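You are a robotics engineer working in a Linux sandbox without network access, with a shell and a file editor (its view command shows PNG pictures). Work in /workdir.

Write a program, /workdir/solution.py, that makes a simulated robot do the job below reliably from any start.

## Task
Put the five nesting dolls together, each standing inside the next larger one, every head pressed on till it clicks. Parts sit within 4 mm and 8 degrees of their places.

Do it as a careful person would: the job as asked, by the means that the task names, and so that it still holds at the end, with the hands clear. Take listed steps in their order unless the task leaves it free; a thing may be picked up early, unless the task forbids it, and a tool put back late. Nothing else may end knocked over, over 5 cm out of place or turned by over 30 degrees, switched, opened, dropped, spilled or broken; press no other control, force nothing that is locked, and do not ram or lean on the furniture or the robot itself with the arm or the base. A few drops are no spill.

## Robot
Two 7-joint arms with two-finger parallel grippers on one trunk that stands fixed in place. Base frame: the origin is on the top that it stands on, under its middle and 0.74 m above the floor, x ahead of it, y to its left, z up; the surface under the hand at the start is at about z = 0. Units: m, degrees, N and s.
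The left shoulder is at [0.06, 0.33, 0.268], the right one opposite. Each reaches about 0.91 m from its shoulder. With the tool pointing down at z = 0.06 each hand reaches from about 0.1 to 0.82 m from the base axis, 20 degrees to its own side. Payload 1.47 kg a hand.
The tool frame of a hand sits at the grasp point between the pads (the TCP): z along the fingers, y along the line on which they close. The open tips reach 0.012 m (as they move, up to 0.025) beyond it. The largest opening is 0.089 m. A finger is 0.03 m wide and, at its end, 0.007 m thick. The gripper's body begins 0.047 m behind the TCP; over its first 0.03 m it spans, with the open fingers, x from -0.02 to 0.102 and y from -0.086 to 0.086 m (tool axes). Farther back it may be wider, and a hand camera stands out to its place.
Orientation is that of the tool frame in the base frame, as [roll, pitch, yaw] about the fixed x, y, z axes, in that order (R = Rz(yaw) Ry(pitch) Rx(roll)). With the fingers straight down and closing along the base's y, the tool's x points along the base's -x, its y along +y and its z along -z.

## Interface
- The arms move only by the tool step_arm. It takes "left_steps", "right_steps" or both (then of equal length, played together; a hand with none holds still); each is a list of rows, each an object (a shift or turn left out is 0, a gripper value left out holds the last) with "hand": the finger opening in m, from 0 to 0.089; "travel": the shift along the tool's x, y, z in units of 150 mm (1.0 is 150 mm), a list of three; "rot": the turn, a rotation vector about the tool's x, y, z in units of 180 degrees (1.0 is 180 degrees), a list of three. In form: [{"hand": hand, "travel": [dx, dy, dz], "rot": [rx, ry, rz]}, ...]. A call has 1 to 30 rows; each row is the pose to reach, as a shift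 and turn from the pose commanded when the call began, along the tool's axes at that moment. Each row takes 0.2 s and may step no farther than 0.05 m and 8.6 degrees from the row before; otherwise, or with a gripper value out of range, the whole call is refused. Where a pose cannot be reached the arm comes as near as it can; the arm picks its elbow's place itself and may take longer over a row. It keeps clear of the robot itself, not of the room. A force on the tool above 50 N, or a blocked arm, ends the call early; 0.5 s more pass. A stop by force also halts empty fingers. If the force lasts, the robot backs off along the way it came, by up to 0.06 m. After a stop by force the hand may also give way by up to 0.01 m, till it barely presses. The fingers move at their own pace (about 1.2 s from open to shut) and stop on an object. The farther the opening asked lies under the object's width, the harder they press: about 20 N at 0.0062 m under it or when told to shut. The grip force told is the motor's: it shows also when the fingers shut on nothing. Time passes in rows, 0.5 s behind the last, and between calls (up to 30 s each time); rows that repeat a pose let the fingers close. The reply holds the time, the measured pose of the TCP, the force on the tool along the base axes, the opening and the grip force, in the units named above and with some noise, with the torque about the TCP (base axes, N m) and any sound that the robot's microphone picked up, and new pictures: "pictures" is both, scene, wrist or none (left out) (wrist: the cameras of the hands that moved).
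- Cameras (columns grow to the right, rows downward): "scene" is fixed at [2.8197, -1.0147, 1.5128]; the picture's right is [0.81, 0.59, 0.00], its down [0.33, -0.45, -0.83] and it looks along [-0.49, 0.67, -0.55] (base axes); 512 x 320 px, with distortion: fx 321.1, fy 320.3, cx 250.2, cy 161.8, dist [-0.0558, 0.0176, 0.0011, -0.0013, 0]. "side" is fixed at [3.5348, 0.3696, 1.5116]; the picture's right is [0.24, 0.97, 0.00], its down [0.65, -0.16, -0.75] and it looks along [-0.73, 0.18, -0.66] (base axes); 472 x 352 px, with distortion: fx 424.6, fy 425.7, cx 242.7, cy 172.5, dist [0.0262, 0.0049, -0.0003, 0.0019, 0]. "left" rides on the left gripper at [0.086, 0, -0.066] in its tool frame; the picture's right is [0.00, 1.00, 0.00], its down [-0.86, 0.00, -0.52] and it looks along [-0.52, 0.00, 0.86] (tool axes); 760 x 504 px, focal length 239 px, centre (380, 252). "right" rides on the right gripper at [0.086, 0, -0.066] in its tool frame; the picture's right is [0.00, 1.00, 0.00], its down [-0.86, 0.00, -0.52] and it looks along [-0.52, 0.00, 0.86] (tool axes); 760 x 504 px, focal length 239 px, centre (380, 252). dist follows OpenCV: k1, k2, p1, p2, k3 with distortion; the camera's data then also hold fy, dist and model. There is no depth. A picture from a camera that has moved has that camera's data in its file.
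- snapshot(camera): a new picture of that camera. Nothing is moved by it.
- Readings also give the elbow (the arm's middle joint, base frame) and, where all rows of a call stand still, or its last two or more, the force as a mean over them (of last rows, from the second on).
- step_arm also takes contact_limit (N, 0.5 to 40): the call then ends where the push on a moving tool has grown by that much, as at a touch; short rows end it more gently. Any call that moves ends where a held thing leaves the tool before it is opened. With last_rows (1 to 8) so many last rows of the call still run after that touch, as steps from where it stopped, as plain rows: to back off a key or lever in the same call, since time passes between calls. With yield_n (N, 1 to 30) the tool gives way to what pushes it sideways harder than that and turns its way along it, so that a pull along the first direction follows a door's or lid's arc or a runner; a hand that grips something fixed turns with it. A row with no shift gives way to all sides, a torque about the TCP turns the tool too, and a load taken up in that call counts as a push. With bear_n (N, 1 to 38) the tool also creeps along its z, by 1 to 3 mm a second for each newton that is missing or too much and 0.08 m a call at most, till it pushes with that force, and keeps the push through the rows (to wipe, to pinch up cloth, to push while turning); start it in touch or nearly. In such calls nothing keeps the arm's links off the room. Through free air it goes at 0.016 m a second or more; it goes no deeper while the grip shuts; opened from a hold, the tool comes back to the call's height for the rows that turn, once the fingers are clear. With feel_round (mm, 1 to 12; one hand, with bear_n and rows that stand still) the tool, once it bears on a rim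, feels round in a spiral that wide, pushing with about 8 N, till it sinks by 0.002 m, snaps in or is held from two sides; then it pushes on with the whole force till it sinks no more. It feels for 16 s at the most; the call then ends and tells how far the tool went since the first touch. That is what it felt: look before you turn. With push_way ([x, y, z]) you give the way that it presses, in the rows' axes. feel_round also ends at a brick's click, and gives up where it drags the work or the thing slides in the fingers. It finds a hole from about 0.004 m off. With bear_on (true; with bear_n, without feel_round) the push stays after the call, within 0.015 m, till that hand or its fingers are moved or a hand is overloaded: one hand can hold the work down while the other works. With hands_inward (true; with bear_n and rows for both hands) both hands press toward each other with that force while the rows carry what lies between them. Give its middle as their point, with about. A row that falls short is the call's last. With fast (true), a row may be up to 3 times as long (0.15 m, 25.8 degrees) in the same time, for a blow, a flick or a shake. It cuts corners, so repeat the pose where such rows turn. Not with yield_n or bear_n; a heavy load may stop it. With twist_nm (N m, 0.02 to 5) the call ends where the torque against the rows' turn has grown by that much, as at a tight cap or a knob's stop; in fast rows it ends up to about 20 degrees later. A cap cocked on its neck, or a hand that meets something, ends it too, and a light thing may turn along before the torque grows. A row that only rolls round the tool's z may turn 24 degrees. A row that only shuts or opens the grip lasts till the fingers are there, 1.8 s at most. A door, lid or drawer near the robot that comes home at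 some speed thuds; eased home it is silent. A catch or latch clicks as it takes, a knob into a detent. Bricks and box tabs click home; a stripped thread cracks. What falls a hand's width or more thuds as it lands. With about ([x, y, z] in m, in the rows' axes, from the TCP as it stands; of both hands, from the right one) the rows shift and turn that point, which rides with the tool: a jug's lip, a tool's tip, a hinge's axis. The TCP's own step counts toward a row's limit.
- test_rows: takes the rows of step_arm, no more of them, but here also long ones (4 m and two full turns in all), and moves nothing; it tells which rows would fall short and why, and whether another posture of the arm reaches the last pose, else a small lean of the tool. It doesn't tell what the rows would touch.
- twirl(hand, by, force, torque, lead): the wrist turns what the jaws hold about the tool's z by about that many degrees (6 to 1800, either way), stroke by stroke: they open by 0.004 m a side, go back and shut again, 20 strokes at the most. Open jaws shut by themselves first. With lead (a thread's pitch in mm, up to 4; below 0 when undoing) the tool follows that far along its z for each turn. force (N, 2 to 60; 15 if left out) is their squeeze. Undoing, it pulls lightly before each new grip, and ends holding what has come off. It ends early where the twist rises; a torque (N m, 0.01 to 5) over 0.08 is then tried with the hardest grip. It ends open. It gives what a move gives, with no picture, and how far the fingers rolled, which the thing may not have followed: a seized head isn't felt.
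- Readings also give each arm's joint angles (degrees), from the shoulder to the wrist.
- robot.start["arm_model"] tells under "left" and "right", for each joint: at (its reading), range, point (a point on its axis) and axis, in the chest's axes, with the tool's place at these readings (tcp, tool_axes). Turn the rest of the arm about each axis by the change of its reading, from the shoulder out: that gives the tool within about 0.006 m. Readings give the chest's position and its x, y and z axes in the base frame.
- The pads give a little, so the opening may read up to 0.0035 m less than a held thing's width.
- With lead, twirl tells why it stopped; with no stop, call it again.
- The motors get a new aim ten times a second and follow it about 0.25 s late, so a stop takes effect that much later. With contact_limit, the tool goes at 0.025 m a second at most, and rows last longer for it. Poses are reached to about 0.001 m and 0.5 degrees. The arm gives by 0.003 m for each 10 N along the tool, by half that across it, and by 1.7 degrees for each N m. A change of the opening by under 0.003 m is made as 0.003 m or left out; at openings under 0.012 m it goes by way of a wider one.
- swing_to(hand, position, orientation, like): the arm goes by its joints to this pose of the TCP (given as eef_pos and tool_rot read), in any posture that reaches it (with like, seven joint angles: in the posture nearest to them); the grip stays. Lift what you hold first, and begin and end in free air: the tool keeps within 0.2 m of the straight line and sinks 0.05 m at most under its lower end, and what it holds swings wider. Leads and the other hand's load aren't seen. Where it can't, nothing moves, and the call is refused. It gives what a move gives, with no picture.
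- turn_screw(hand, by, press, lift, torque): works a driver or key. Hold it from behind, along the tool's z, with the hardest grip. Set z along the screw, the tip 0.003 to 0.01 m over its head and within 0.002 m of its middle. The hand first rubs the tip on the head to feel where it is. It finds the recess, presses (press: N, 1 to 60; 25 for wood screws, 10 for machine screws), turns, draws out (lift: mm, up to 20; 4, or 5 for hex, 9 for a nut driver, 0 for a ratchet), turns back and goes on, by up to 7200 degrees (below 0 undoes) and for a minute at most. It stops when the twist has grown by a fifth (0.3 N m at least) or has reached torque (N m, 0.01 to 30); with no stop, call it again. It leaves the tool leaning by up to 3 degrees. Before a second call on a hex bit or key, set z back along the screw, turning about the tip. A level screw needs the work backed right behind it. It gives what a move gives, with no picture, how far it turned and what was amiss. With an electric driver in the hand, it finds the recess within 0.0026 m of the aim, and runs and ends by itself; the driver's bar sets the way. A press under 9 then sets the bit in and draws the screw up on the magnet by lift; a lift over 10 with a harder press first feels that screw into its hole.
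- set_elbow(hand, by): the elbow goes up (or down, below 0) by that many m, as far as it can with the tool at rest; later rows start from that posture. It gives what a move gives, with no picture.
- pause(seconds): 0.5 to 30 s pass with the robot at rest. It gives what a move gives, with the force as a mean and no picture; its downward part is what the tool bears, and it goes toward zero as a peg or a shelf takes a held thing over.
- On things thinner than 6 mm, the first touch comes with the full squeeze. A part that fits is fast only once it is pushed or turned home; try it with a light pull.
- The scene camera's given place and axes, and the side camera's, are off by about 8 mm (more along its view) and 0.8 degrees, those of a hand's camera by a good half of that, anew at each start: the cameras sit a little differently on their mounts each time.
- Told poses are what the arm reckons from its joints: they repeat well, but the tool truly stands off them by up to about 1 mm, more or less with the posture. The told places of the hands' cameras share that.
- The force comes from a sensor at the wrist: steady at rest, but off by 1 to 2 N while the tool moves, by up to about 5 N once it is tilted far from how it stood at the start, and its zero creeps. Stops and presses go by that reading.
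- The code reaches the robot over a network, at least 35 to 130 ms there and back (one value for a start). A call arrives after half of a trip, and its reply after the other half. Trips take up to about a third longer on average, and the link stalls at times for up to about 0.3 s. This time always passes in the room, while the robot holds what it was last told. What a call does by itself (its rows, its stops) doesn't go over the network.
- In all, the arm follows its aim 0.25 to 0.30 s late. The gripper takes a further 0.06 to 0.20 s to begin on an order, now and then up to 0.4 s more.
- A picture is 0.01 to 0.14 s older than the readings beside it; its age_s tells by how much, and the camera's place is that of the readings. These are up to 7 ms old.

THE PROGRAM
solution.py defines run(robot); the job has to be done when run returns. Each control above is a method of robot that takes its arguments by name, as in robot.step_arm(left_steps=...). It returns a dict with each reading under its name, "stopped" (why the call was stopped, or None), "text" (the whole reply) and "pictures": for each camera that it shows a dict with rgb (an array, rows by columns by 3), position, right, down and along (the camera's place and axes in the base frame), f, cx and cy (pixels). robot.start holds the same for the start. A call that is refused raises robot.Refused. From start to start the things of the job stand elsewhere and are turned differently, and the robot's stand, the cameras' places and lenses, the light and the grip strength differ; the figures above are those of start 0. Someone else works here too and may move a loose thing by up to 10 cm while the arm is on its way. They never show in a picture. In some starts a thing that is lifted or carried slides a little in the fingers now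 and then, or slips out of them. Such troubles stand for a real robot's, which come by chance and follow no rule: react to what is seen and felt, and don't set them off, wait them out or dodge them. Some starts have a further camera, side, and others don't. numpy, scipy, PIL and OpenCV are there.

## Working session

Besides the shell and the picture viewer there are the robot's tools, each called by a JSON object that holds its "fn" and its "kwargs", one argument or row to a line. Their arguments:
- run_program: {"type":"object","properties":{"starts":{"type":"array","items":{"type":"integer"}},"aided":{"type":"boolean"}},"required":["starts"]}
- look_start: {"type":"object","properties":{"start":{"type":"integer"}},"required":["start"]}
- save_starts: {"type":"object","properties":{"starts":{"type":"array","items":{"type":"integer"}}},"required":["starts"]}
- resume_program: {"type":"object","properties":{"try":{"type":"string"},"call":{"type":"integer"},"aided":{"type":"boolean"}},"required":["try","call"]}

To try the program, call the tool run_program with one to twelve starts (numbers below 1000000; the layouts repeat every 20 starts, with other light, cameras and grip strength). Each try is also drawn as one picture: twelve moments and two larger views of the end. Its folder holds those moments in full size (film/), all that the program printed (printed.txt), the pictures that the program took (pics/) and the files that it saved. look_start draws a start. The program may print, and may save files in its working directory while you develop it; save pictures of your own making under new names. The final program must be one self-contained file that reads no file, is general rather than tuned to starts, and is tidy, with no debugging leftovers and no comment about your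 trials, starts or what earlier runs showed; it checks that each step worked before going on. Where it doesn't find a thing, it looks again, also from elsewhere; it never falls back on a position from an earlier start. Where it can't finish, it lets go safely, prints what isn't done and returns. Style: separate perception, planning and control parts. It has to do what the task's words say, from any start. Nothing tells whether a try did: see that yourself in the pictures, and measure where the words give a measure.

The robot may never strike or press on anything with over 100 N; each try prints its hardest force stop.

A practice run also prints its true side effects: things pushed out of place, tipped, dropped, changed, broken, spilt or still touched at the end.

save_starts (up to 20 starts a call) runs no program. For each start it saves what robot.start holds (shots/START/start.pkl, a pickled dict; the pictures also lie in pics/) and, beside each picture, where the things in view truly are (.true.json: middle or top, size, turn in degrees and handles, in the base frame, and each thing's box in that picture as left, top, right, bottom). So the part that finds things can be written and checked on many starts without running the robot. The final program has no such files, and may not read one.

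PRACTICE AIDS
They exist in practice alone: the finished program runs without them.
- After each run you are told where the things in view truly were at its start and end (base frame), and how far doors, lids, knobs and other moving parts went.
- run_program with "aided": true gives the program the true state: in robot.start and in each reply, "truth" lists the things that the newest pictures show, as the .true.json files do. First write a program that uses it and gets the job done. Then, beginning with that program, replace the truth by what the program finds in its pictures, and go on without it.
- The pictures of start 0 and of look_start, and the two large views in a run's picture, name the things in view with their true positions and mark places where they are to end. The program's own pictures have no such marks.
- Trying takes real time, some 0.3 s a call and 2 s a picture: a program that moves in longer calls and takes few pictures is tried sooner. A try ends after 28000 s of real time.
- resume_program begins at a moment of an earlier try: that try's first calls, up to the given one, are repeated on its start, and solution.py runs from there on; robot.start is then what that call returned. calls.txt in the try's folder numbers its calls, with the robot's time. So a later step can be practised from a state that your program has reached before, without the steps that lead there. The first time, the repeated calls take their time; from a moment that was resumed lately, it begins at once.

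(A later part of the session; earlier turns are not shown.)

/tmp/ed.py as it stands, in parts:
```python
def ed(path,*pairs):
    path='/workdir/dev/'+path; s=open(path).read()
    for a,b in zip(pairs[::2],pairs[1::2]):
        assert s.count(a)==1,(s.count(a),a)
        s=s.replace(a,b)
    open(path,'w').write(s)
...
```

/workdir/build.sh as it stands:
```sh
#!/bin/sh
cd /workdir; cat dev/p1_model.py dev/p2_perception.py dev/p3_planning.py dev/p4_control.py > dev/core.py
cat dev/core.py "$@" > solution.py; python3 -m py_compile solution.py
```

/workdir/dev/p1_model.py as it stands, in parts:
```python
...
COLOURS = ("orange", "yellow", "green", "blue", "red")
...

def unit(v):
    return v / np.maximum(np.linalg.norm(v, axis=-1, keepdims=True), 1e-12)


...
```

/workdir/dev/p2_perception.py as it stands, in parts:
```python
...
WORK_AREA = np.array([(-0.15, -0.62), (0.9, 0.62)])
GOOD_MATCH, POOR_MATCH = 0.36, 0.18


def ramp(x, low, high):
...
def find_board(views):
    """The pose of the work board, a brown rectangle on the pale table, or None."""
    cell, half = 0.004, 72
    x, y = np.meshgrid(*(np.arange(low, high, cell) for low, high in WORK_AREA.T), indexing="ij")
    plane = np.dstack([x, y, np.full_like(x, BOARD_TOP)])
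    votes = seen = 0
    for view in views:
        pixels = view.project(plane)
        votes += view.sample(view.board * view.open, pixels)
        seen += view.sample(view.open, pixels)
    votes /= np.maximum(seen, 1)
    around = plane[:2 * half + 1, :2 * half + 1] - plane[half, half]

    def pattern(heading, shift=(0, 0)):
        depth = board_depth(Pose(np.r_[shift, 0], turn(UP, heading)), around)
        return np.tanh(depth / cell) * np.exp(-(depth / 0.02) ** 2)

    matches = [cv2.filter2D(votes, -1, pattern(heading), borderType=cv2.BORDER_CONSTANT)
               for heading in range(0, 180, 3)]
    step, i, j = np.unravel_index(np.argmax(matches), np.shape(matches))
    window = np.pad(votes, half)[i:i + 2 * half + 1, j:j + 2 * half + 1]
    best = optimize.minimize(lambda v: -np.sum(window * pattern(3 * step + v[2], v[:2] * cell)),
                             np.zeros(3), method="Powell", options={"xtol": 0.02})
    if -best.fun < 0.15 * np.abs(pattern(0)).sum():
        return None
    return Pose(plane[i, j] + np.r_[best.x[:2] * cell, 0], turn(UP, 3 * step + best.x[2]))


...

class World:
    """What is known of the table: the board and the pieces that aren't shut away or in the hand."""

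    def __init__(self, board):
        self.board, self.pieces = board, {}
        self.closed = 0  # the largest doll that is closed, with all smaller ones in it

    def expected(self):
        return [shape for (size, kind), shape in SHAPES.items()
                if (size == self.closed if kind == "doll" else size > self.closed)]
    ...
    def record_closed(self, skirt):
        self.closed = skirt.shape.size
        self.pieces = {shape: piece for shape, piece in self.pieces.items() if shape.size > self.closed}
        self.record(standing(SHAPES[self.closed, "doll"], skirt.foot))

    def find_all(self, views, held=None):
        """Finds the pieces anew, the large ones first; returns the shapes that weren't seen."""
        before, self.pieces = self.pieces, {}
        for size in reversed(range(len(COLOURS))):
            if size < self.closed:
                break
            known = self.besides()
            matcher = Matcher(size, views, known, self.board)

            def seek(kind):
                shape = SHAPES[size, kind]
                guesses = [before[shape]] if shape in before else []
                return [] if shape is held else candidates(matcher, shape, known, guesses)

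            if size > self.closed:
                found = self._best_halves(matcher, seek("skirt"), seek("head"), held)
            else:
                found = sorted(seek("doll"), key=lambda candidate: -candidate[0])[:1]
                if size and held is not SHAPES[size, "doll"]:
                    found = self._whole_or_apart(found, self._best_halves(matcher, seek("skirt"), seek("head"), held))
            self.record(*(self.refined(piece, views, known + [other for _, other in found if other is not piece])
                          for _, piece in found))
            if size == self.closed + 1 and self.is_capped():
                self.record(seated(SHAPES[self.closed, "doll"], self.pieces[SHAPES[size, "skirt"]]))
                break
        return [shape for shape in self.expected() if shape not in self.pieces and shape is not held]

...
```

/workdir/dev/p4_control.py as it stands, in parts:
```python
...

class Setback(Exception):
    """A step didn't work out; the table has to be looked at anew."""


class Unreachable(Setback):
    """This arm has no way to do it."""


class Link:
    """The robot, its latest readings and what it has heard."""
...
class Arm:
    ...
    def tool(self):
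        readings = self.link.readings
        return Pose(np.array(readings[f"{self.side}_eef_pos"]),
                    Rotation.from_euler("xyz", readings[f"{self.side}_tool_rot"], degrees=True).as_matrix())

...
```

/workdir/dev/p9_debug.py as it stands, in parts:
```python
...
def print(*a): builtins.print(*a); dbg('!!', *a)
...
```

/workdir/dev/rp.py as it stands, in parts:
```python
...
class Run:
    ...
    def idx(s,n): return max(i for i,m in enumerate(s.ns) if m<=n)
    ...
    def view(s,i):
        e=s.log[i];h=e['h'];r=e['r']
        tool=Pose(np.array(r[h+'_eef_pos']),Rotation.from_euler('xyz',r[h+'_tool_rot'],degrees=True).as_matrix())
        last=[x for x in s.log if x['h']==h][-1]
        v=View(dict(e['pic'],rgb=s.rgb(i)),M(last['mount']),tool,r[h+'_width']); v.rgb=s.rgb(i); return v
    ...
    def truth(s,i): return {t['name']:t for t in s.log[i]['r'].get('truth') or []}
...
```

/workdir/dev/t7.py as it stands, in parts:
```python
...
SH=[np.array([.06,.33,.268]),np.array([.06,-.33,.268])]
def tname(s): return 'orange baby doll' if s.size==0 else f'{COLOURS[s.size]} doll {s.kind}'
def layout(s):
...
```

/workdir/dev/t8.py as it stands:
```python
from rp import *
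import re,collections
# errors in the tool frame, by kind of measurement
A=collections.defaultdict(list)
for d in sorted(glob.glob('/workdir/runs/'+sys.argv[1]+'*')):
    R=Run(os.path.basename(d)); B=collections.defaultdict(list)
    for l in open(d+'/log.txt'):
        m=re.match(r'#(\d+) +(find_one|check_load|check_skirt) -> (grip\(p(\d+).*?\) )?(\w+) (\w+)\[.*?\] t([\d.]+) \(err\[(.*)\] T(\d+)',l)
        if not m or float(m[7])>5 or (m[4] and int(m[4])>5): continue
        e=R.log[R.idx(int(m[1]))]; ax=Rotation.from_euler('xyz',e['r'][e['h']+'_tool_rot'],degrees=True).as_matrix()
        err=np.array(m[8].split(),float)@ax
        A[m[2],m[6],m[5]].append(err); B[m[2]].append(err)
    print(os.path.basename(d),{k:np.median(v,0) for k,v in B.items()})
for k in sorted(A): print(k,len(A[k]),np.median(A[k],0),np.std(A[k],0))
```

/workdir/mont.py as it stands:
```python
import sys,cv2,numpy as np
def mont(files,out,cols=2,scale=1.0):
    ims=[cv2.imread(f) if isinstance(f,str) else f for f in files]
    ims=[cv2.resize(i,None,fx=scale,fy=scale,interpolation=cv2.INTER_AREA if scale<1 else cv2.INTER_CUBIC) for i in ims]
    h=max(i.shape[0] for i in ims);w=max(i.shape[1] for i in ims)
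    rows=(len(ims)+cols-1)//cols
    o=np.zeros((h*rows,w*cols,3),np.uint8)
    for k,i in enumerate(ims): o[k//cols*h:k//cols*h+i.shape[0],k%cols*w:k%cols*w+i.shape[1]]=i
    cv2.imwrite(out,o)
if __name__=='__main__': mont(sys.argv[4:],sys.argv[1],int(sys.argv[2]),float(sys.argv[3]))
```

```bash
cd /workdir && ./lg 011_start9; ls runs/011_start9; cat dev/rp.py
```

```text
#0 use left
#11 find_all -> missing []#0 board <[379.7 32.8 7. ] h45 l0>
#29 survey []#4
#29 find_all -> missing []#0 board <[379.1 31.4 7. ] h45 l0>
#29 use left
#29 inspect yellow skirt
#36 find_one -> yellow skirt[378.8 -48.1 20.1] t0.0 (err[-0.2 -0.1 0.1] T0)
#38 inspect orange doll
#44 find_one -> orange doll[305.6 -138.2 21.9] t0.0 (err[-0.4 -0.2 -0.1] T0)
#50 find_one -> orange doll[306. -138.1 22.8] t0.0 (err[-0. -0.1 0.8] T0)
#51 pick orange doll[306. -138.1 22.8] t0.0 (err[-0. -0.1 0.8] T0) grip(p0 foot[0. 0. 44.8]) <[306. -138.1 52.7] h-60 l0>
#58 stand_in yellow skirt
#62 check_load -> grip(p0 foot[0.6 0. 44.2]) orange doll[379.4 -48.6 60. ] t0.2 (err[0.4 0.4 1. ] T1)
#62 check_skirt -> yellow skirt[379.1 -48.2 20.1] t0.0 (err[0.1 -0.2 0.1] T0)
#64 check_load -> grip(p0 foot[0.6 0. 44.3]) orange doll[378.7 -48.4 51.2] t0.3 (err[-0.3 -0.4 0.2] T1)
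#64 check_skirt -> yellow skirt[379.2 -48.2 20.1] t0.0 (err[0.2 -0.2 0.1] T0)
#67 release
#69 use left
#69 inspect yellow skirt
#75 find_one -> yellow skirt[378.9 -48.1 20.2] t0.0 (err[-0.1 -0.1 0.2] T0)
#75 find_one -> orange doll[379.3 -47.4 27.5] t10.9 (err[0.3 0.6 1.5] T0)
#77 inspect yellow head
#83 find_one -> yellow head[406.9 -129.3 12.1] t109.4 (err[-0.1 -0.3 1.1] T107)
#83 relocate yellow head
#83 use left
#83 inspect yellow head
#85 pick yellow head[406.9 -129.3 12.1] t109.4 (err[-0.1 -0.3 1.1] T107) grip(p110 foot[-26.7 0. 11.1]) <[414.9 -140.2 28.1] h-54 l1>
#92 put_down []#20
#96 check_load -> grip(p110 foot[-28.1 0.1 10.1]) yellow head[341.1 -119.8 30.4] t106.2 (err[0.1 0.2 0.4] T105)
#98 t151.7 [0.3541, -0.1127, 0.0354] F [0.6, -0.1, 0.2] w 0.0194 28.2 stopped in row 5 (left hand): the force on the tool changed by as much as was asked; the c [] [65, 27, -8, 114, 0, 38, 88]
#98 release
#100 use left
#100 inspect yellow skirt
#106 find_one -> yellow skirt[378.9 -48.1 19.8] t0.0 (err[-0.1 -0.1 -0.2] T0)
#106 find_one -> orange doll[378.4 -48.7 26.9] t10.0 (err[-0.6 -0.7 0.9] T0)
#108 inspect yellow head
#114 find_one -> yellow head[342.3 -119.4 18.9] t107.6 (err[0.3 0.6 0.9] T107)
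#114 relocate yellow head
#114 use left
#114 inspect yellow head
#116 pick yellow head[342.3 -119.4 18.9] t107.6 (err[0.3 0.6 0.9] T107) grip(p95 foot[-25.6 0. 20. ]) <[356.5 -111.9 37. ] h28 l13>
#122 put_down []#20
#126 check_load -> grip(p95 foot[-26.6 -0.1 18.8]) yellow head[341.1 -117.7 37.9] t29.9 (err[-0.9 1.3 2.9] T32)
#128 t192.7 [0.3361, -0.1085, 0.0494] F [0.2, 0.0, 0.9] w 0.0202 28.1 stopped in row 5 (left hand): the force on the tool changed by as much as was asked; the c [] [22, 53, 34, 144, -1, -73, -30]
#128 release
#130 use left
#130 inspect yellow skirt
#136 find_one -> yellow skirt[378.8 -48.4 20.4] t0.0 (err[-0.2 -0.4 0.4] T0)
#136 find_one -> orange doll[379.1 -48.2 27.2] t3.7 (err[0.1 -0.2 1.2] T0)
#138 inspect yellow head
#144 find_one -> yellow head[337.2 -112.4 22.3] t0.0 (err[-0.8 -0.4 1.3] T0)
#145 pick yellow head[337.2 -112.4 22.3] t0.0 (err[-0.8 -0.4 1.3] T0) grip(p0 foot[0. 0. 37.7]) <[337.2 -112.4 46.1] h-60 l0>
#151 press_on yellow skirt
#155 check_load -> grip(p0 foot[0.1 -0. 37.5]) yellow head[378.7 -47.9 67.4] t0.3 (err[-0.3 0.1 0.4] T0)
#155 check_skirt -> yellow skirt[379.2 -48.6 20.4] t0.0 (err[0.2 -0.6 0.4] T0)
#157 check_load -> grip(p0 foot[0.1 -0. 37.6]) yellow head[379.7 -48.8 50.9] t0.2 (err[-0.3 0.2 0.9] T0)
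#157 check_skirt -> yellow skirt[379.4 -48.4 20.4] t0.0 (err[0.4 -0.4 0.4] T0)
#159 t234.6 [0.3801, -0.0493, 0.0659] F [0.5, -0.6, 1.7] w 0.0194 27.7 stopped in row 18 (left hand): the force on the tool changed by as much as was asked; the ['heard: snap'] [43, 18, 6, 122, -3, 38, 7]
#159 release
#161 use left
#161 inspect green skirt
#167 find_one -> green skirt[676.9 193.5 17.3] t0.0 (err[-0.1 -0.5 0.3] T0)
#169 inspect yellow doll
#175 find_one -> yellow doll[379. -48.5 31.8] t0.0 (err[0. 0.5 0.9] T0)
#176 pick yellow doll[379. -48.5 31.8] t0.0 (err[0. 0.5 0.9] T0) grip(p0 foot[0. 0. 57.9]) <[379. -48.5 65.6] h-45 l0>
#182 stand_in green skirt
#187 check_load -> grip(p0 foot[0. -0.1 58.1]) yellow doll[677. 192.8 70. ] t0.4 (err[-0. -0.2 0. ] T1)
#187 check_skirt -> green skirt[676.9 193.3 17.3] t0.0 (err[-0.1 -0.7 0.3] T0)
#189 check_load -> grip(p0 foot[0.1 -0.1 58.2]) yellow doll[676.7 193.3 62.1] t0.3 (err[0.7 -0.7 0.2] T1)
#189 check_skirt -> green skirt[677.2 193.3 17.3] t0.0 (err[0.2 -0.7 0.3] T0)
#192 release
#194 use left
#194 inspect green skirt
#200 find_one -> green skirt[676.9 193.3 17.4] t0.0 (err[-0.1 0.3 0.4] T0)
#200 find_one -> yellow doll[675.6 193.3 28.1] t3.7 (err[-0.9 -0.3 0.2] T0)
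#202 inspect green head
#208 find_one -> green head[202.3 -168.3 25. ] t13.6 (err[0.3 -0.3 1. ] T13)
 test: left hand would fall short: row 2, 3, 4, 5 (row 2: the arm would meet the other arm; short by 0.029 m and 5.0 degrees; no clear posture reaches the last pose from here; it does with the tool turned by
 test: left hand would fall short: row 2, 3, 4, 5 (row 2: the arm would meet the other arm; short by 0.028 m and 8.0 degrees; no clear posture reaches the last pose from here; it does with the tool turned by
 test: left hand would fall short: row 3, 4, 5, 6 (row 3: the arm would meet the other arm; short by 0.028 m and 16.0 degrees; no clear posture reaches the last pose from here; it does with the tool turned b
 test: left hand would fall short: row 3, 4, 5, 6, 7 (row 3: the arm would meet the other arm; short by 0.004 m and 3.0 degrees; no clear posture reaches the last pose from here; it does with the tool turned
 test: left hand would fall short: row 3, 4, 5, 6, 7 (row 3: the arm would meet the other arm; short by 0.004 m and 4.0 degrees; no clear posture reaches the last pose from here; it does with the tool turned
 test: left hand would fall short: row 4, 5, 6, 7, 8 (row 4: the arm would meet the other arm; short by 0.009 m and 11.0 degrees; no clear posture reaches the last pose from here; it does with the tool turne
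#214 relocate green head
#214 use left
#214 inspect green head
 test: left hand would fall short: row 2, 3, 4, 5 (row 2: the arm would meet the other arm; short by 0.029 m and 5.0 degrees; no clear posture reaches the last pose from here; it does with the tool turned by
 test: left hand would fall short: row 2, 3, 4, 5 (row 2: the arm would meet the other arm; short by 0.028 m and 8.0 degrees; no clear posture reaches the last pose from here; it does with the tool turned by
 test: left hand would fall short: row 3, 4, 5, 6 (row 3: the arm would meet the other arm; short by 0.028 m and 16.0 degrees; no clear posture reaches the last pose from here; it does with the tool turned b
 test: left hand would fall short: row 3, 4, 5, 6, 7 (row 3: the arm would meet the other arm; short by 0.004 m and 3.0 degrees; no clear posture reaches the last pose from here; it does with the tool turned
#220 pick green head[202.3 -168.3 25. ] t13.6 (err[0.3 -0.3 1. ] T13) grip(p15 foot[-6.4 0. 40.8]) <[199.9 -167.5 46.4] h-110 l7>
#227 put_down []#20
#231 check_load -> grip(p15 foot[-6.5 0.3 41. ]) green head[248.2 -142.9 38.3] t0.6 (err[-0.8 -0.9 1.3] T2)
#233 t321.4 [0.2492, -0.1398, 0.0499] F [0.3, -0.4, 0.9] w 0.0266 27.8 stopped in row 6 (left hand): the force on the tool changed by as much as was asked; the c [] [52, 17, 14, 133, -8, 14, -1]
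#233 release
#235 use left
#235 inspect green skirt
#241 find_one -> green skirt[676.7 193.4 17.6] t0.0 (err[-0.3 0.4 0.6] T0)
#241 find_one -> yellow doll[676.2 193.4 28.6] t3.1 (err[-0.4 -0.2 0.7] T0)
#243 inspect green head
#249 find_one -> green head[249.6 -142.8 27.4] t0.0 (err[-0.4 0.2 0.4] T0)
#250 pick green head[249.6 -142.8 27.4] t0.0 (err[-0.4 0.2 0.4] T0) grip(p0 foot[0. 0. 43.1]) <[249.6 -142.8 50.5] h-75 l0>
#256 press_on green skirt
#261 check_load -> grip(p0 foot[-0.7 0. 43. ]) green head[676.3 191.8 85.2] t0.2 (err[-0.7 -0.2 0.2] T1)
#261 check_skirt -> green skirt[676.9 193.2 17.6] t0.0 (err[-0.1 0.2 0.6] T0)
#263 check_load -> grip(p0 foot[-0.7 -0. 43. ]) green head[677.1 193.9 59.1] t0.2 (err[0.1 -0.1 1.1] T1)
#263 check_skirt -> green skirt[676.8 193.4 17.6] t0.0 (err[-0.2 0.4 0.6] T0)
#265 t373.4 [0.6798, 0.1932, 0.0726] F [-0.1, -0.7, 1.3] w 0.0266 27.4 stopped in row 21 (left hand): the force on the tool changed by as much as was asked; the ['heard: snap'] [18, 41, -8, 83, 7, 54, -6]
#265 release
#267 use left
#267 inspect blue skirt
#273 find_one -> blue skirt[194.3 -67.2 29.6] t0.0 (err[0.3 -0.2 0.6] T0)
#275 inspect green doll
#281 find_one -> green doll[678.9 193.3 35.5] t0.0 (err[-0.1 0.3 1. ] T0)
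#282 pick green doll[678.9 193.3 35.5] t0.0 (err[-0.1 0.3 1. ] T0) grip(p0 foot[0. 0. 72.1]) <[678.9 193.3 73.1] h-15 l0>
#288 stand_in blue skirt
#293 check_load -> grip(p0 foot[-0. -0. 72.1]) green doll[195. -68. 97.4] t0.2 (err[0. 0.1 0.9] T0)
#293 check_skirt -> blue skirt[194.4 -67.4 29.6] t0.0 (err[0.4 -0.4 0.6] T0)
#295 check_load -> grip(p0 foot[0. -0.1 72.2]) green doll[194.7 -66.8 90.7] t0.6 (err[-0.3 0. 0.2] T1)
#295 check_skirt -> blue skirt[194.7 -67.5 29.6] t0.0 (err[0.7 -0.5 0.6] T0)
#298 release
#300 use left
#300 inspect blue skirt
#306 find_one -> blue skirt[194.5 -66.9 29.7] t0.0 (err[-0.5 0.1 0.7] T0)
#306 find_one -> green doll[196.2 -68.3 46.5] t1.9 (err[-0.2 0. 1. ] T0)
#308 inspect blue head
#314 find_one -> blue head[430.4 86.1 35.3] t0.0 (err[-0.6 0.1 1.3] T0)
#315 pick blue head[430.4 86.1 35.3] t0.0 (err[-0.6 0.1 1.3] T0) grip(p0 foot[0. 0. 49.2]) <[430.4 86.1 57.3] h-30 l0>
#322 press_on blue skirt
#326 check_load -> grip(p0 foot[0.5 0. 49.9]) blue head[194.3 -66.4 119.1] t0.1 (err[0.3 -0.4 1.1] T0)
#326 check_skirt -> blue skirt[194.5 -67.3 29.7] t0.0 (err[-0.5 -0.3 0.7] T0)
#328 check_load -> grip(p0 foot[0.5 0.1 49.8]) blue head[194.2 -67.2 82.8] t0.2 (err[0.2 -0.2 0.8] T0)
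#328 check_skirt -> blue skirt[194.5 -67. 29.7] t0.0 (err[-0.5 0. 0.7] T0)
#330 t468.9 [0.1947, -0.0679, 0.0973] F [0.6, -0.7, 0.9] w 0.0349 28.2 stopped in row 17 (left hand): the force on the tool changed by as much as was asked; the ['heard: snap'] [48, 2, 22, 138, -1, 39, -2]
#330 release
#332 use left
#332 inspect red skirt
#338 find_one -> red skirt[499.2 35.2 36.2] t0.0 (err[0.2 -0.8 0.2] T0)
#340 inspect blue doll
#346 find_one -> blue doll[194.3 -67.9 55.2] t0.0 (err[-0.7 0.1 0.8] T0)
#347 pick blue doll[194.3 -67.9 55.2] t0.0 (err[-0.7 0.1 0.8] T0) grip(p0 foot[0. 0. 88.4]) <[194.3 -67.9 96.9] h-75 l0>
#353 stand_in red skirt
#358 check_load -> grip(p0 foot[0. 0.2 88.7]) blue doll[498.7 34.6 122.8] t0.3 (err[-0.4 -0.4 0.4] T1)
#358 check_skirt -> red skirt[499.5 35.1 36.2] t0.0 (err[0.5 -0.9 0.2] T0)
#360 check_load -> grip(p0 foot[0. 0.2 88.7]) blue doll[499.6 35.2 115.8] t0.4 (err[-0.4 0.3 0.4] T0)
#360 check_skirt -> red skirt[499.6 35.4 36.2] t0.0 (err[0.6 -0.6 0.2] T0)
#363 release
#365 use left
#365 inspect red skirt
#371 find_one -> red skirt[498.8 35.3 36. ] t0.0 (err[-0.2 0.3 0. ] T0)
#371 find_one -> blue doll[498.1 35.6 58.2] t4.6 (err[-0.7 0.7 -0.2] T0)
#373 inspect red head
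#379 find_one -> red head[548.7 130.3 43.5] t0.0 (err[-0.3 0.3 0.5] T0)
#380 pick red head[548.7 130.3 43.5] t0.0 (err[-0.3 0.3 0.5] T0) grip(p0 foot[0. 0. 56.3]) <[548.7 130.3 64.2] h-15 l0>
#387 press_on red skirt
#391 check_load -> grip(p0 foot[-0.3 0. 56.2]) red head[498.6 34.7 152. ] t0.2 (err[-0.4 -0.3 1. ] T0)
#391 check_skirt -> red skirt[499.2 35.4 36. ] t0.0 (err[0.2 0.4 0. ] T0)
#393 check_load -> grip(p0 foot[-0.3 0. 56.3]) red head[499.6 35.4 104. ] t0.1 (err[-0.4 -0.6 1. ] T0)
#393 check_skirt -> red skirt[499.3 35.6 36. ] t0.0 (err[0.3 0.6 0. ] T0)
#395 t560.7 [0.5004, 0.035, 0.1166] F [0.1, -1.5, 0.7] w 0.041 25.3 stopped in row 19 (left hand): the force on the tool changed by as much as was asked; the ['heard: snap'] [30, 18, 3, 112, -1, 48, 4]
#395 release
#397 inspect red doll
#403 find_one -> red doll[498.1 36.7 69.6] t0.0 (err[-0.9 0.7 0.4] T0)
!! All five dolls are nested and every head has clicked on.
real 838 cpu 47 pictures 87
calls.txt
film
film.png
log.pkl
log.txt
pics
printed.txt
solution.py
"""Offline replay helpers."""
import sys, pickle, glob, os, cv2, numpy as np
sys.path.insert(0,'/workdir/dev'); sys.path.insert(0,'/workdir')
from core import *
from mont import mont
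np.set_printoptions(precision=1, suppress=True, linewidth=200)
class M:
    def __init__(s,p): s.pose=Pose(*p)
def up(t): return Piece(SHAPES[t[0]],t[1],t[2])
class Run:
    def __init__(s,name):
        s.dir='/workdir/runs/'+name
        s.log=pickle.load(open(s.dir+'/log.pkl','rb'))
        s.files=sorted([f for f in glob.glob(s.dir+'/pics/*.png') if not os.path.basename(f).startswith('000')],key=lambda f:int(os.path.basename(f).split('_')[0]))
        s.ns=[e['n'] for e in s.log]
    def idx(s,n): return max(i for i,m in enumerate(s.ns) if m<=n)
    def rgb(s,i): return cv2.imread(s.files[i])[...,::-1].copy()
    def view(s,i):
        e=s.log[i];h=e['h'];r=e['r']
        tool=Pose(np.array(r[h+'_eef_pos']),Rotation.from_euler('xyz',r[h+'_tool_rot'],degrees=True).as_matrix())
        last=[x for x in s.log if x['h']==h][-1]
        v=View(dict(e['pic'],rgb=s.rgb(i)),M(last['mount']),tool,r[h+'_width']); v.rgb=s.rgb(i); return v
    def world(s,i):
        e=s.log[i]; w=World(Pose(*e['board'])); w.closed=e['closed']; w.record(*map(up,e['pieces'])); return w
    def grip(s,i):
        g=s.log[i]['grip']; return g and Grip(up(g[0]),BELLY if g[1]>1.8*RADII[g[0][0][0]] else DOME,g[1])
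    def truth(s,i): return {t['name']:t for t in s.log[i]['r'].get('truth') or []}
def draw(v,pieces,around=None,half=60,z=5):
    im=v.rgb[...,::-1].copy()
    if around is None: x0=y0=0
    else:
        c=v.project(around).astype(int); x0=int(np.clip(c[0]-half,0,760-2*half)); y0=int(np.clip(c[1]-half,0,504-2*half)); im=im[y0:y0+2*half,x0:x0+2*half]
    im=cv2.resize(im,None,fx=z,fy=z,interpolation=cv2.INTER_CUBIC)
    for p in pieces:
        pts,_,_=model_edges(p,v.camera.at)
        pts=pts[~hidden(pts,v.camera.at,[p])]
        for q in v.project(pts): cv2.circle(im,tuple(((q-(x0,y0)+0.5)*z).astype(int).tolist()),1,(255,0,255),-1)
    return im
def f(p): return p and f'{p.shape.name}{p.middle*1e3} t{p.tilt:.1f}'
def drawe(v,p,half=50,z=5,others=(),reach=2):
    im=draw(v,[p],p.middle,half,z); c=v.project(p.middle).astype(int); x0=int(np.clip(c[0]-half,0,760-2*half)); y0=int(np.clip(c[1]-half,0,504-2*half))
    pts,ac,off=measure_edges(p,v,others,reach)
    q=v.project(pts); q=q+unit(v.project(pts+1e-7*ac)-q)*off[:,None]
    for u in q: cv2.circle(im,tuple(((u-(x0,y0)+0.5)*z).astype(int).tolist()),2,(255,255,0),-1)
    cv2.putText(im,'%.0f'%edge_weights(off,2).sum(),(5,20),0,.7,(255,255,255),2)
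    return im
```

```bash
cd /workdir && cat > dev/t9.py <<'EOF'
from rp import *
import re
rows=[]
for d in sorted(glob.glob('/workdir/runs/'+sys.argv[1]+'*')):
    R=Run(os.path.basename(d)); cur=None
    for l in open(d+'/log.txt'):
        m=re.match(r'#(\d+) stand_in (\w+)',l)
        if m: cur=m[2]; continue
        m=re.match(r'#(\d+) release',l)
        if m and cur:
            i=R.idx(int(m[1])); e=R.log[i]; ax=Rotation.from_euler('xyz',e['r'][e['h']+'_tool_rot'],degrees=True).as_matrix()
            k=COLOURS.index(cur); inner='orange baby doll' if k==1 else COLOURS[k-1]+' doll skirt'; outer=cur+' doll skirt'
            def off(i):
                t=R.truth(i)
                return (np.subtract(t[inner]['centre'],t[outer]['centre'])@ax*1e3)[:2] if inner in t and outer in t else np.full(2,np.nan)
            print(os.path.basename(d),cur,off(i),off(i+1),off(i+2),off(len(R.log)-1), 'rot',e['r'][e['h']+'_tool_rot'])
            rows.append(np.r_[off(i),off(i+2),off(len(R.log)-1)]); cur=None
        if l.startswith('!!'): cur=None
print(np.nanmean(rows,0),np.nanstd(rows,0))
EOF
./py dev/t9.py 011; grep -n "" runs/011_start9/calls.txt | sed -n 293,301p | cut -c1-400
```

```text
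011_start0 yellow [-0.1  0.1] [-0.  0.] [-0.  0.] [-0.  0.] rot [179.8, 0.1, 45.1]
011_start0 green [-0.1 -0.1] [ 0.7 -1.2] [ 0.7 -1.2] [ 1.  -0.3] rot [-179.9, 0.1, 75.0]
011_start0 blue [0.8 0.5] [1.  0.3] [1.  0.3] [1.  0.3] rot [179.7, 0.2, 15.1]
011_start0 red [ 0.6 -0.8] [ 0.5 -0.9] [ 0.5 -0.9] [ 0.5 -0.9] rot [179.9, -0.1, 29.8]
011_start13 yellow [0.1 0.2] [-1.2  0.7] [-1.2  0.7] [-0.2  1. ] rot [179.6, -0.2, 15.0]
011_start13 green [-0.5 -0.9] [0. 0.] [0. 0.] [0. 0.] rot [-179.9, 0.0, 60.1]
011_start13 blue [ 1.1 -0.2] [ 1. -0.] [ 1. -0.] [ 1. -0.] rot [-179.8, -0.1, -0.3]
011_start13 red [ 0.2 -0.2] [0.9 0.5] [0.9 0.5] [0.9 0.5] rot [-179.8, -0.2, 30.0]
011_start19 yellow [-1.  -0.2] [-0.  0.] [-0.  0.] [-0.  0.] rot [179.9, 0.1, 15.1]
011_start19 green [-1.5 -0.4] [-0.9  0.5] [-0.9  0.5] [0. 0.] rot [-179.9, 0.2, 59.9]
011_start19 blue [-0.2 -0.2] [1.  0.3] [1.  0.3] [1.  0.3] rot [-179.7, 0.3, 15.0]
011_start19 red [ 1.  -0.5] [1.4 0.4] [1.4 0.4] [1.4 0.4] rot [-180.0, -0.1, 59.8]
011_start3 green [ 0.1 -0. ] [-0.7  1.2] [-0.7  1.2] [-1.   0.3] rot [-180.0, -0.2, 75.0]
011_start3 blue [-0.2 -0.2] [0.9 0.5] [0.9 0.5] [0.9 0.5] rot [-179.7, 0.2, 30.0]
011_start3 red [-0.2 -0.1] [ 0.  -1.4] [ 0.  -1.4] [ 0.7 -2.1] rot [-179.9, 0.2, 45.2]
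011_start7 yellow [ 1.  -0.3] [ 0.9 -0.5] [ 0.9 -0.5] [ 0.4 -1.3] rot [179.7, -0.2, 60.1]
011_start7 green [0.1 0.1] [0. 0.] [0. 0.] [0. 0.] rot [179.8, -0.1, 75.1]
011_start7 blue [ 0.7 -0.6] [ 0.5 -0.9] [ 0.5 -0.9] [ 0.5 -0.9] rot [179.6, -0.3, 29.9]
011_start7 red [1.6 0.6] [1.3 0.4] [1.3 0.4] [ 0.9 -0.5] rot [179.8, -0.3, 60.2]
011_start9 yellow [-0.1  0.2] [-0.  0.] [-0.  0.] [-0.  0.] rot [179.7, 0.1, -44.8]
011_start9 green [-1.3  0.3] [-0.3 -1. ] [-0.3 -1. ] [ 1.  -0.3] rot [180.0, 0.5, -15.0]
011_start9 blue [-0.  -1.1] [ 1.2 -0.7] [ 1.2 -0.7] [ 0.3 -1. ] rot [-179.8, 0.4, -74.8]
011_start9 red [1.4 0.7] [ 0.4 -1.4] [ 0.4 -1.4] [ 0.4 -1.4] rot [179.7, 0.0, -29.9]
[ 0.2 -0.1  0.4 -0.1  0.4 -0.2] [0.8 0.4 0.7 0.7 0.5 0.7]
293:293 414.0 s step_arm
294:294 415.8 s step_arm
295:295 416.6 s step_arm
296:296 417.8 s step_arm
297:297 421.5 s step_arm
298:298 423.3 s step_arm
299:299 425.0 s step_arm
300:300 426.2 s step_arm
301:301 426.5 s test_rows
```

```bash
cd /workdir && sed -i 's/^for k in sorted(A): .*/np.set_printoptions(precision=2)\nfor k in sorted(A): print(k,len(A[k]),np.mean(np.clip(A[k],-2,2),0),np.std(A[k],0))/' dev/t8.py && ./py dev/t8.py 011 | tail -32
```

```text
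011_start19 {'find_one': array([-0.1, -0. , -0.2]), 'check_load': array([-0.1,  0.1, -0.5]), 'check_skirt': array([-0.3, -0. , -0. ])}
011_start3 {'check_load': array([ 0.2,  0.4, -0.1]), 'find_one': array([-0.1,  0.4,  0.3]), 'check_skirt': array([0.3, 0.4, 0.5])}
011_start7 {'find_one': array([ 0.2, -0.1, -1. ]), 'check_load': array([ 0.5, -0. , -1.3]), 'check_skirt': array([ 0.6, -0. , -0.9])}
011_start9 {'find_one': array([-0.2,  0.1, -0.5]), 'check_load': array([-0.1,  0.2, -0.6]), 'check_skirt': array([ 0.2,  0. , -0.4])}
('check_load', 'doll', 'blue') 12 [-0.2   0.05 -0.58] [0.57 0.3  0.55]
('check_load', 'doll', 'green') 12 [-0.17 -0.05 -0.36] [0.47 0.39 0.47]
('check_load', 'doll', 'orange') 12 [ 0.43  0.23 -0.65] [0.42 0.38 0.56]
('check_load', 'doll', 'yellow') 12 [ 0.28  0.06 -0.38] [0.4  0.48 0.71]
('check_load', 'head', 'blue') 12 [-0.2   0.05 -0.53] [0.84 0.25 0.44]
('check_load', 'head', 'green') 12 [-0.18  0.13 -0.32] [0.68 0.27 0.61]
('check_load', 'head', 'red') 12 [-0.39  0.22 -0.58] [0.46 0.27 0.63]
('check_load', 'head', 'yellow') 12 [ 0.04  0.19 -0.67] [0.59 0.34 0.44]
('check_load', 'skirt', 'blue') 1 [-0.31 -0.39 -0.  ] [0. 0. 0.]
('check_load', 'skirt', 'green') 2 [ 0.66  0.14 -0.75] [0.55 0.25 0.45]
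('check_load', 'skirt', 'yellow') 1 [-0.16  0.32  0.2 ] [0. 0. 0.]
('check_skirt', 'skirt', 'blue') 24 [ 0.17 -0.02 -0.48] [0.31 0.35 0.47]
('check_skirt', 'skirt', 'green') 24 [ 0.09  0.08 -0.21] [0.37 0.4  0.52]
('check_skirt', 'skirt', 'red') 24 [ 0.28 -0.02  0.08] [0.39 0.35 0.44]
('check_skirt', 'skirt', 'yellow') 24 [0.36 0.18 0.27] [0.46 0.26 0.42]
('find_one', 'doll', 'blue') 13 [-0.05 -0.09 -0.42] [0.5  0.62 0.49]
('find_one', 'doll', 'green') 11 [ 0.07 -0.05 -0.45] [0.29 0.29 0.49]
('find_one', 'doll', 'orange') 12 [ 0.09  0.24 -0.73] [0.37 0.25 0.52]
('find_one', 'doll', 'red') 6 [-0.77 -0.5   0.02] [0.57 0.25 0.62]
('find_one', 'doll', 'yellow') 14 [-0.27  0.02 -0.64] [0.37 0.5  0.72]
('find_one', 'head', 'blue') 6 [-0.08 -0.13 -1.07] [0.31 0.23 0.42]
('find_one', 'head', 'green') 6 [-0.08 -0.14 -0.03] [0.32 0.37 0.34]
('find_one', 'head', 'red') 6 [-0.23 -0.42 -0.33] [0.41 0.38 0.74]
('find_one', 'head', 'yellow') 6 [ 0.03  0.56 -0.85] [0.19 0.35 0.5 ]
('find_one', 'skirt', 'blue') 13 [-0.02  0.08 -0.48] [0.25 0.25 0.45]
('find_one', 'skirt', 'green') 16 [-0.03  0.07 -0.26] [0.31 0.45 0.63]
('find_one', 'skirt', 'red') 13 [0.04 0.13 0.01] [0.29 0.29 0.48]
('find_one', 'skirt', 'yellow') 15 [0.18 0.21 0.18] [0.41 0.23 0.43]
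```

```bash
cd /workdir && cat dev/ed.py && cat > /tmp/e.py <<'EOF'
from ed import *
ed('p1_model.py','''def unit(v):''','''class Setback(Exception):
    """A step didn't work out; the table has to be looked at anew."""


class Unreachable(Setback):
    """This arm has no way to do it."""


def unit(v):''')
ed('p4_control.py','''class Setback(Exception):
    """A step didn't work out; the table has to be looked at anew."""


class Unreachable(Setback):
    """This arm has no way to do it."""


''','',
'''            return None
        return found
''','''            return None
        return replace(found, middle=found.middle - ONE_SIDED_BIAS * view.tool.axes[:, 0])
''')
ed('p2_perception.py','''GOOD_MATCH, POOR_MATCH = 0.36, 0.18
''','''GOOD_MATCH, POOR_MATCH = 0.36, 0.18
ONE_SIDED_BIAS = 0.00035  # a skirt of which only the near side shows seems this much nearer
''','''class World:
''','''class Sightings(dict):
    """Pieces by their shapes."""

    def __missing__(self, shape):
        raise Setback(f"the {shape.name} is out of sight")


class World:
''','self.board, self.pieces = board, {}','self.board, self.pieces = board, Sightings()',
'self.pieces = {shape: piece for shape, piece in self.pieces.items() if shape.size > self.closed}','self.pieces = Sightings({shape: piece for shape, piece in self.pieces.items() if shape.size > self.closed})',
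'before, self.pieces = self.pieces, {}','before, self.pieces = self.pieces, Sightings()')
EOF
./py /tmp/e.py && ./build.sh dev/p9_debug.py && python3 -c "import ast;ast.parse(open('/workdir/solution.py').read())"; nproc
```

```text
def ed(path,*pairs):
    path='/workdir/dev/'+path; s=open(path).read()
    for a,b in zip(pairs[::2],pairs[1::2]):
        assert s.count(a)==1,(s.count(a),a)
        s=s.replace(a,b)
    open(path,'w').write(s)
def between(path,a,b,new):
    path='/workdir/dev/'+path; s=open(path).read()
    assert s.count(a)==1,(s.count(a),a)
    i=s.index(a); j=s.index(b,i+1) if b else len(s)
    open(path,'w').write(s[:i]+new+s[j:])
2
```

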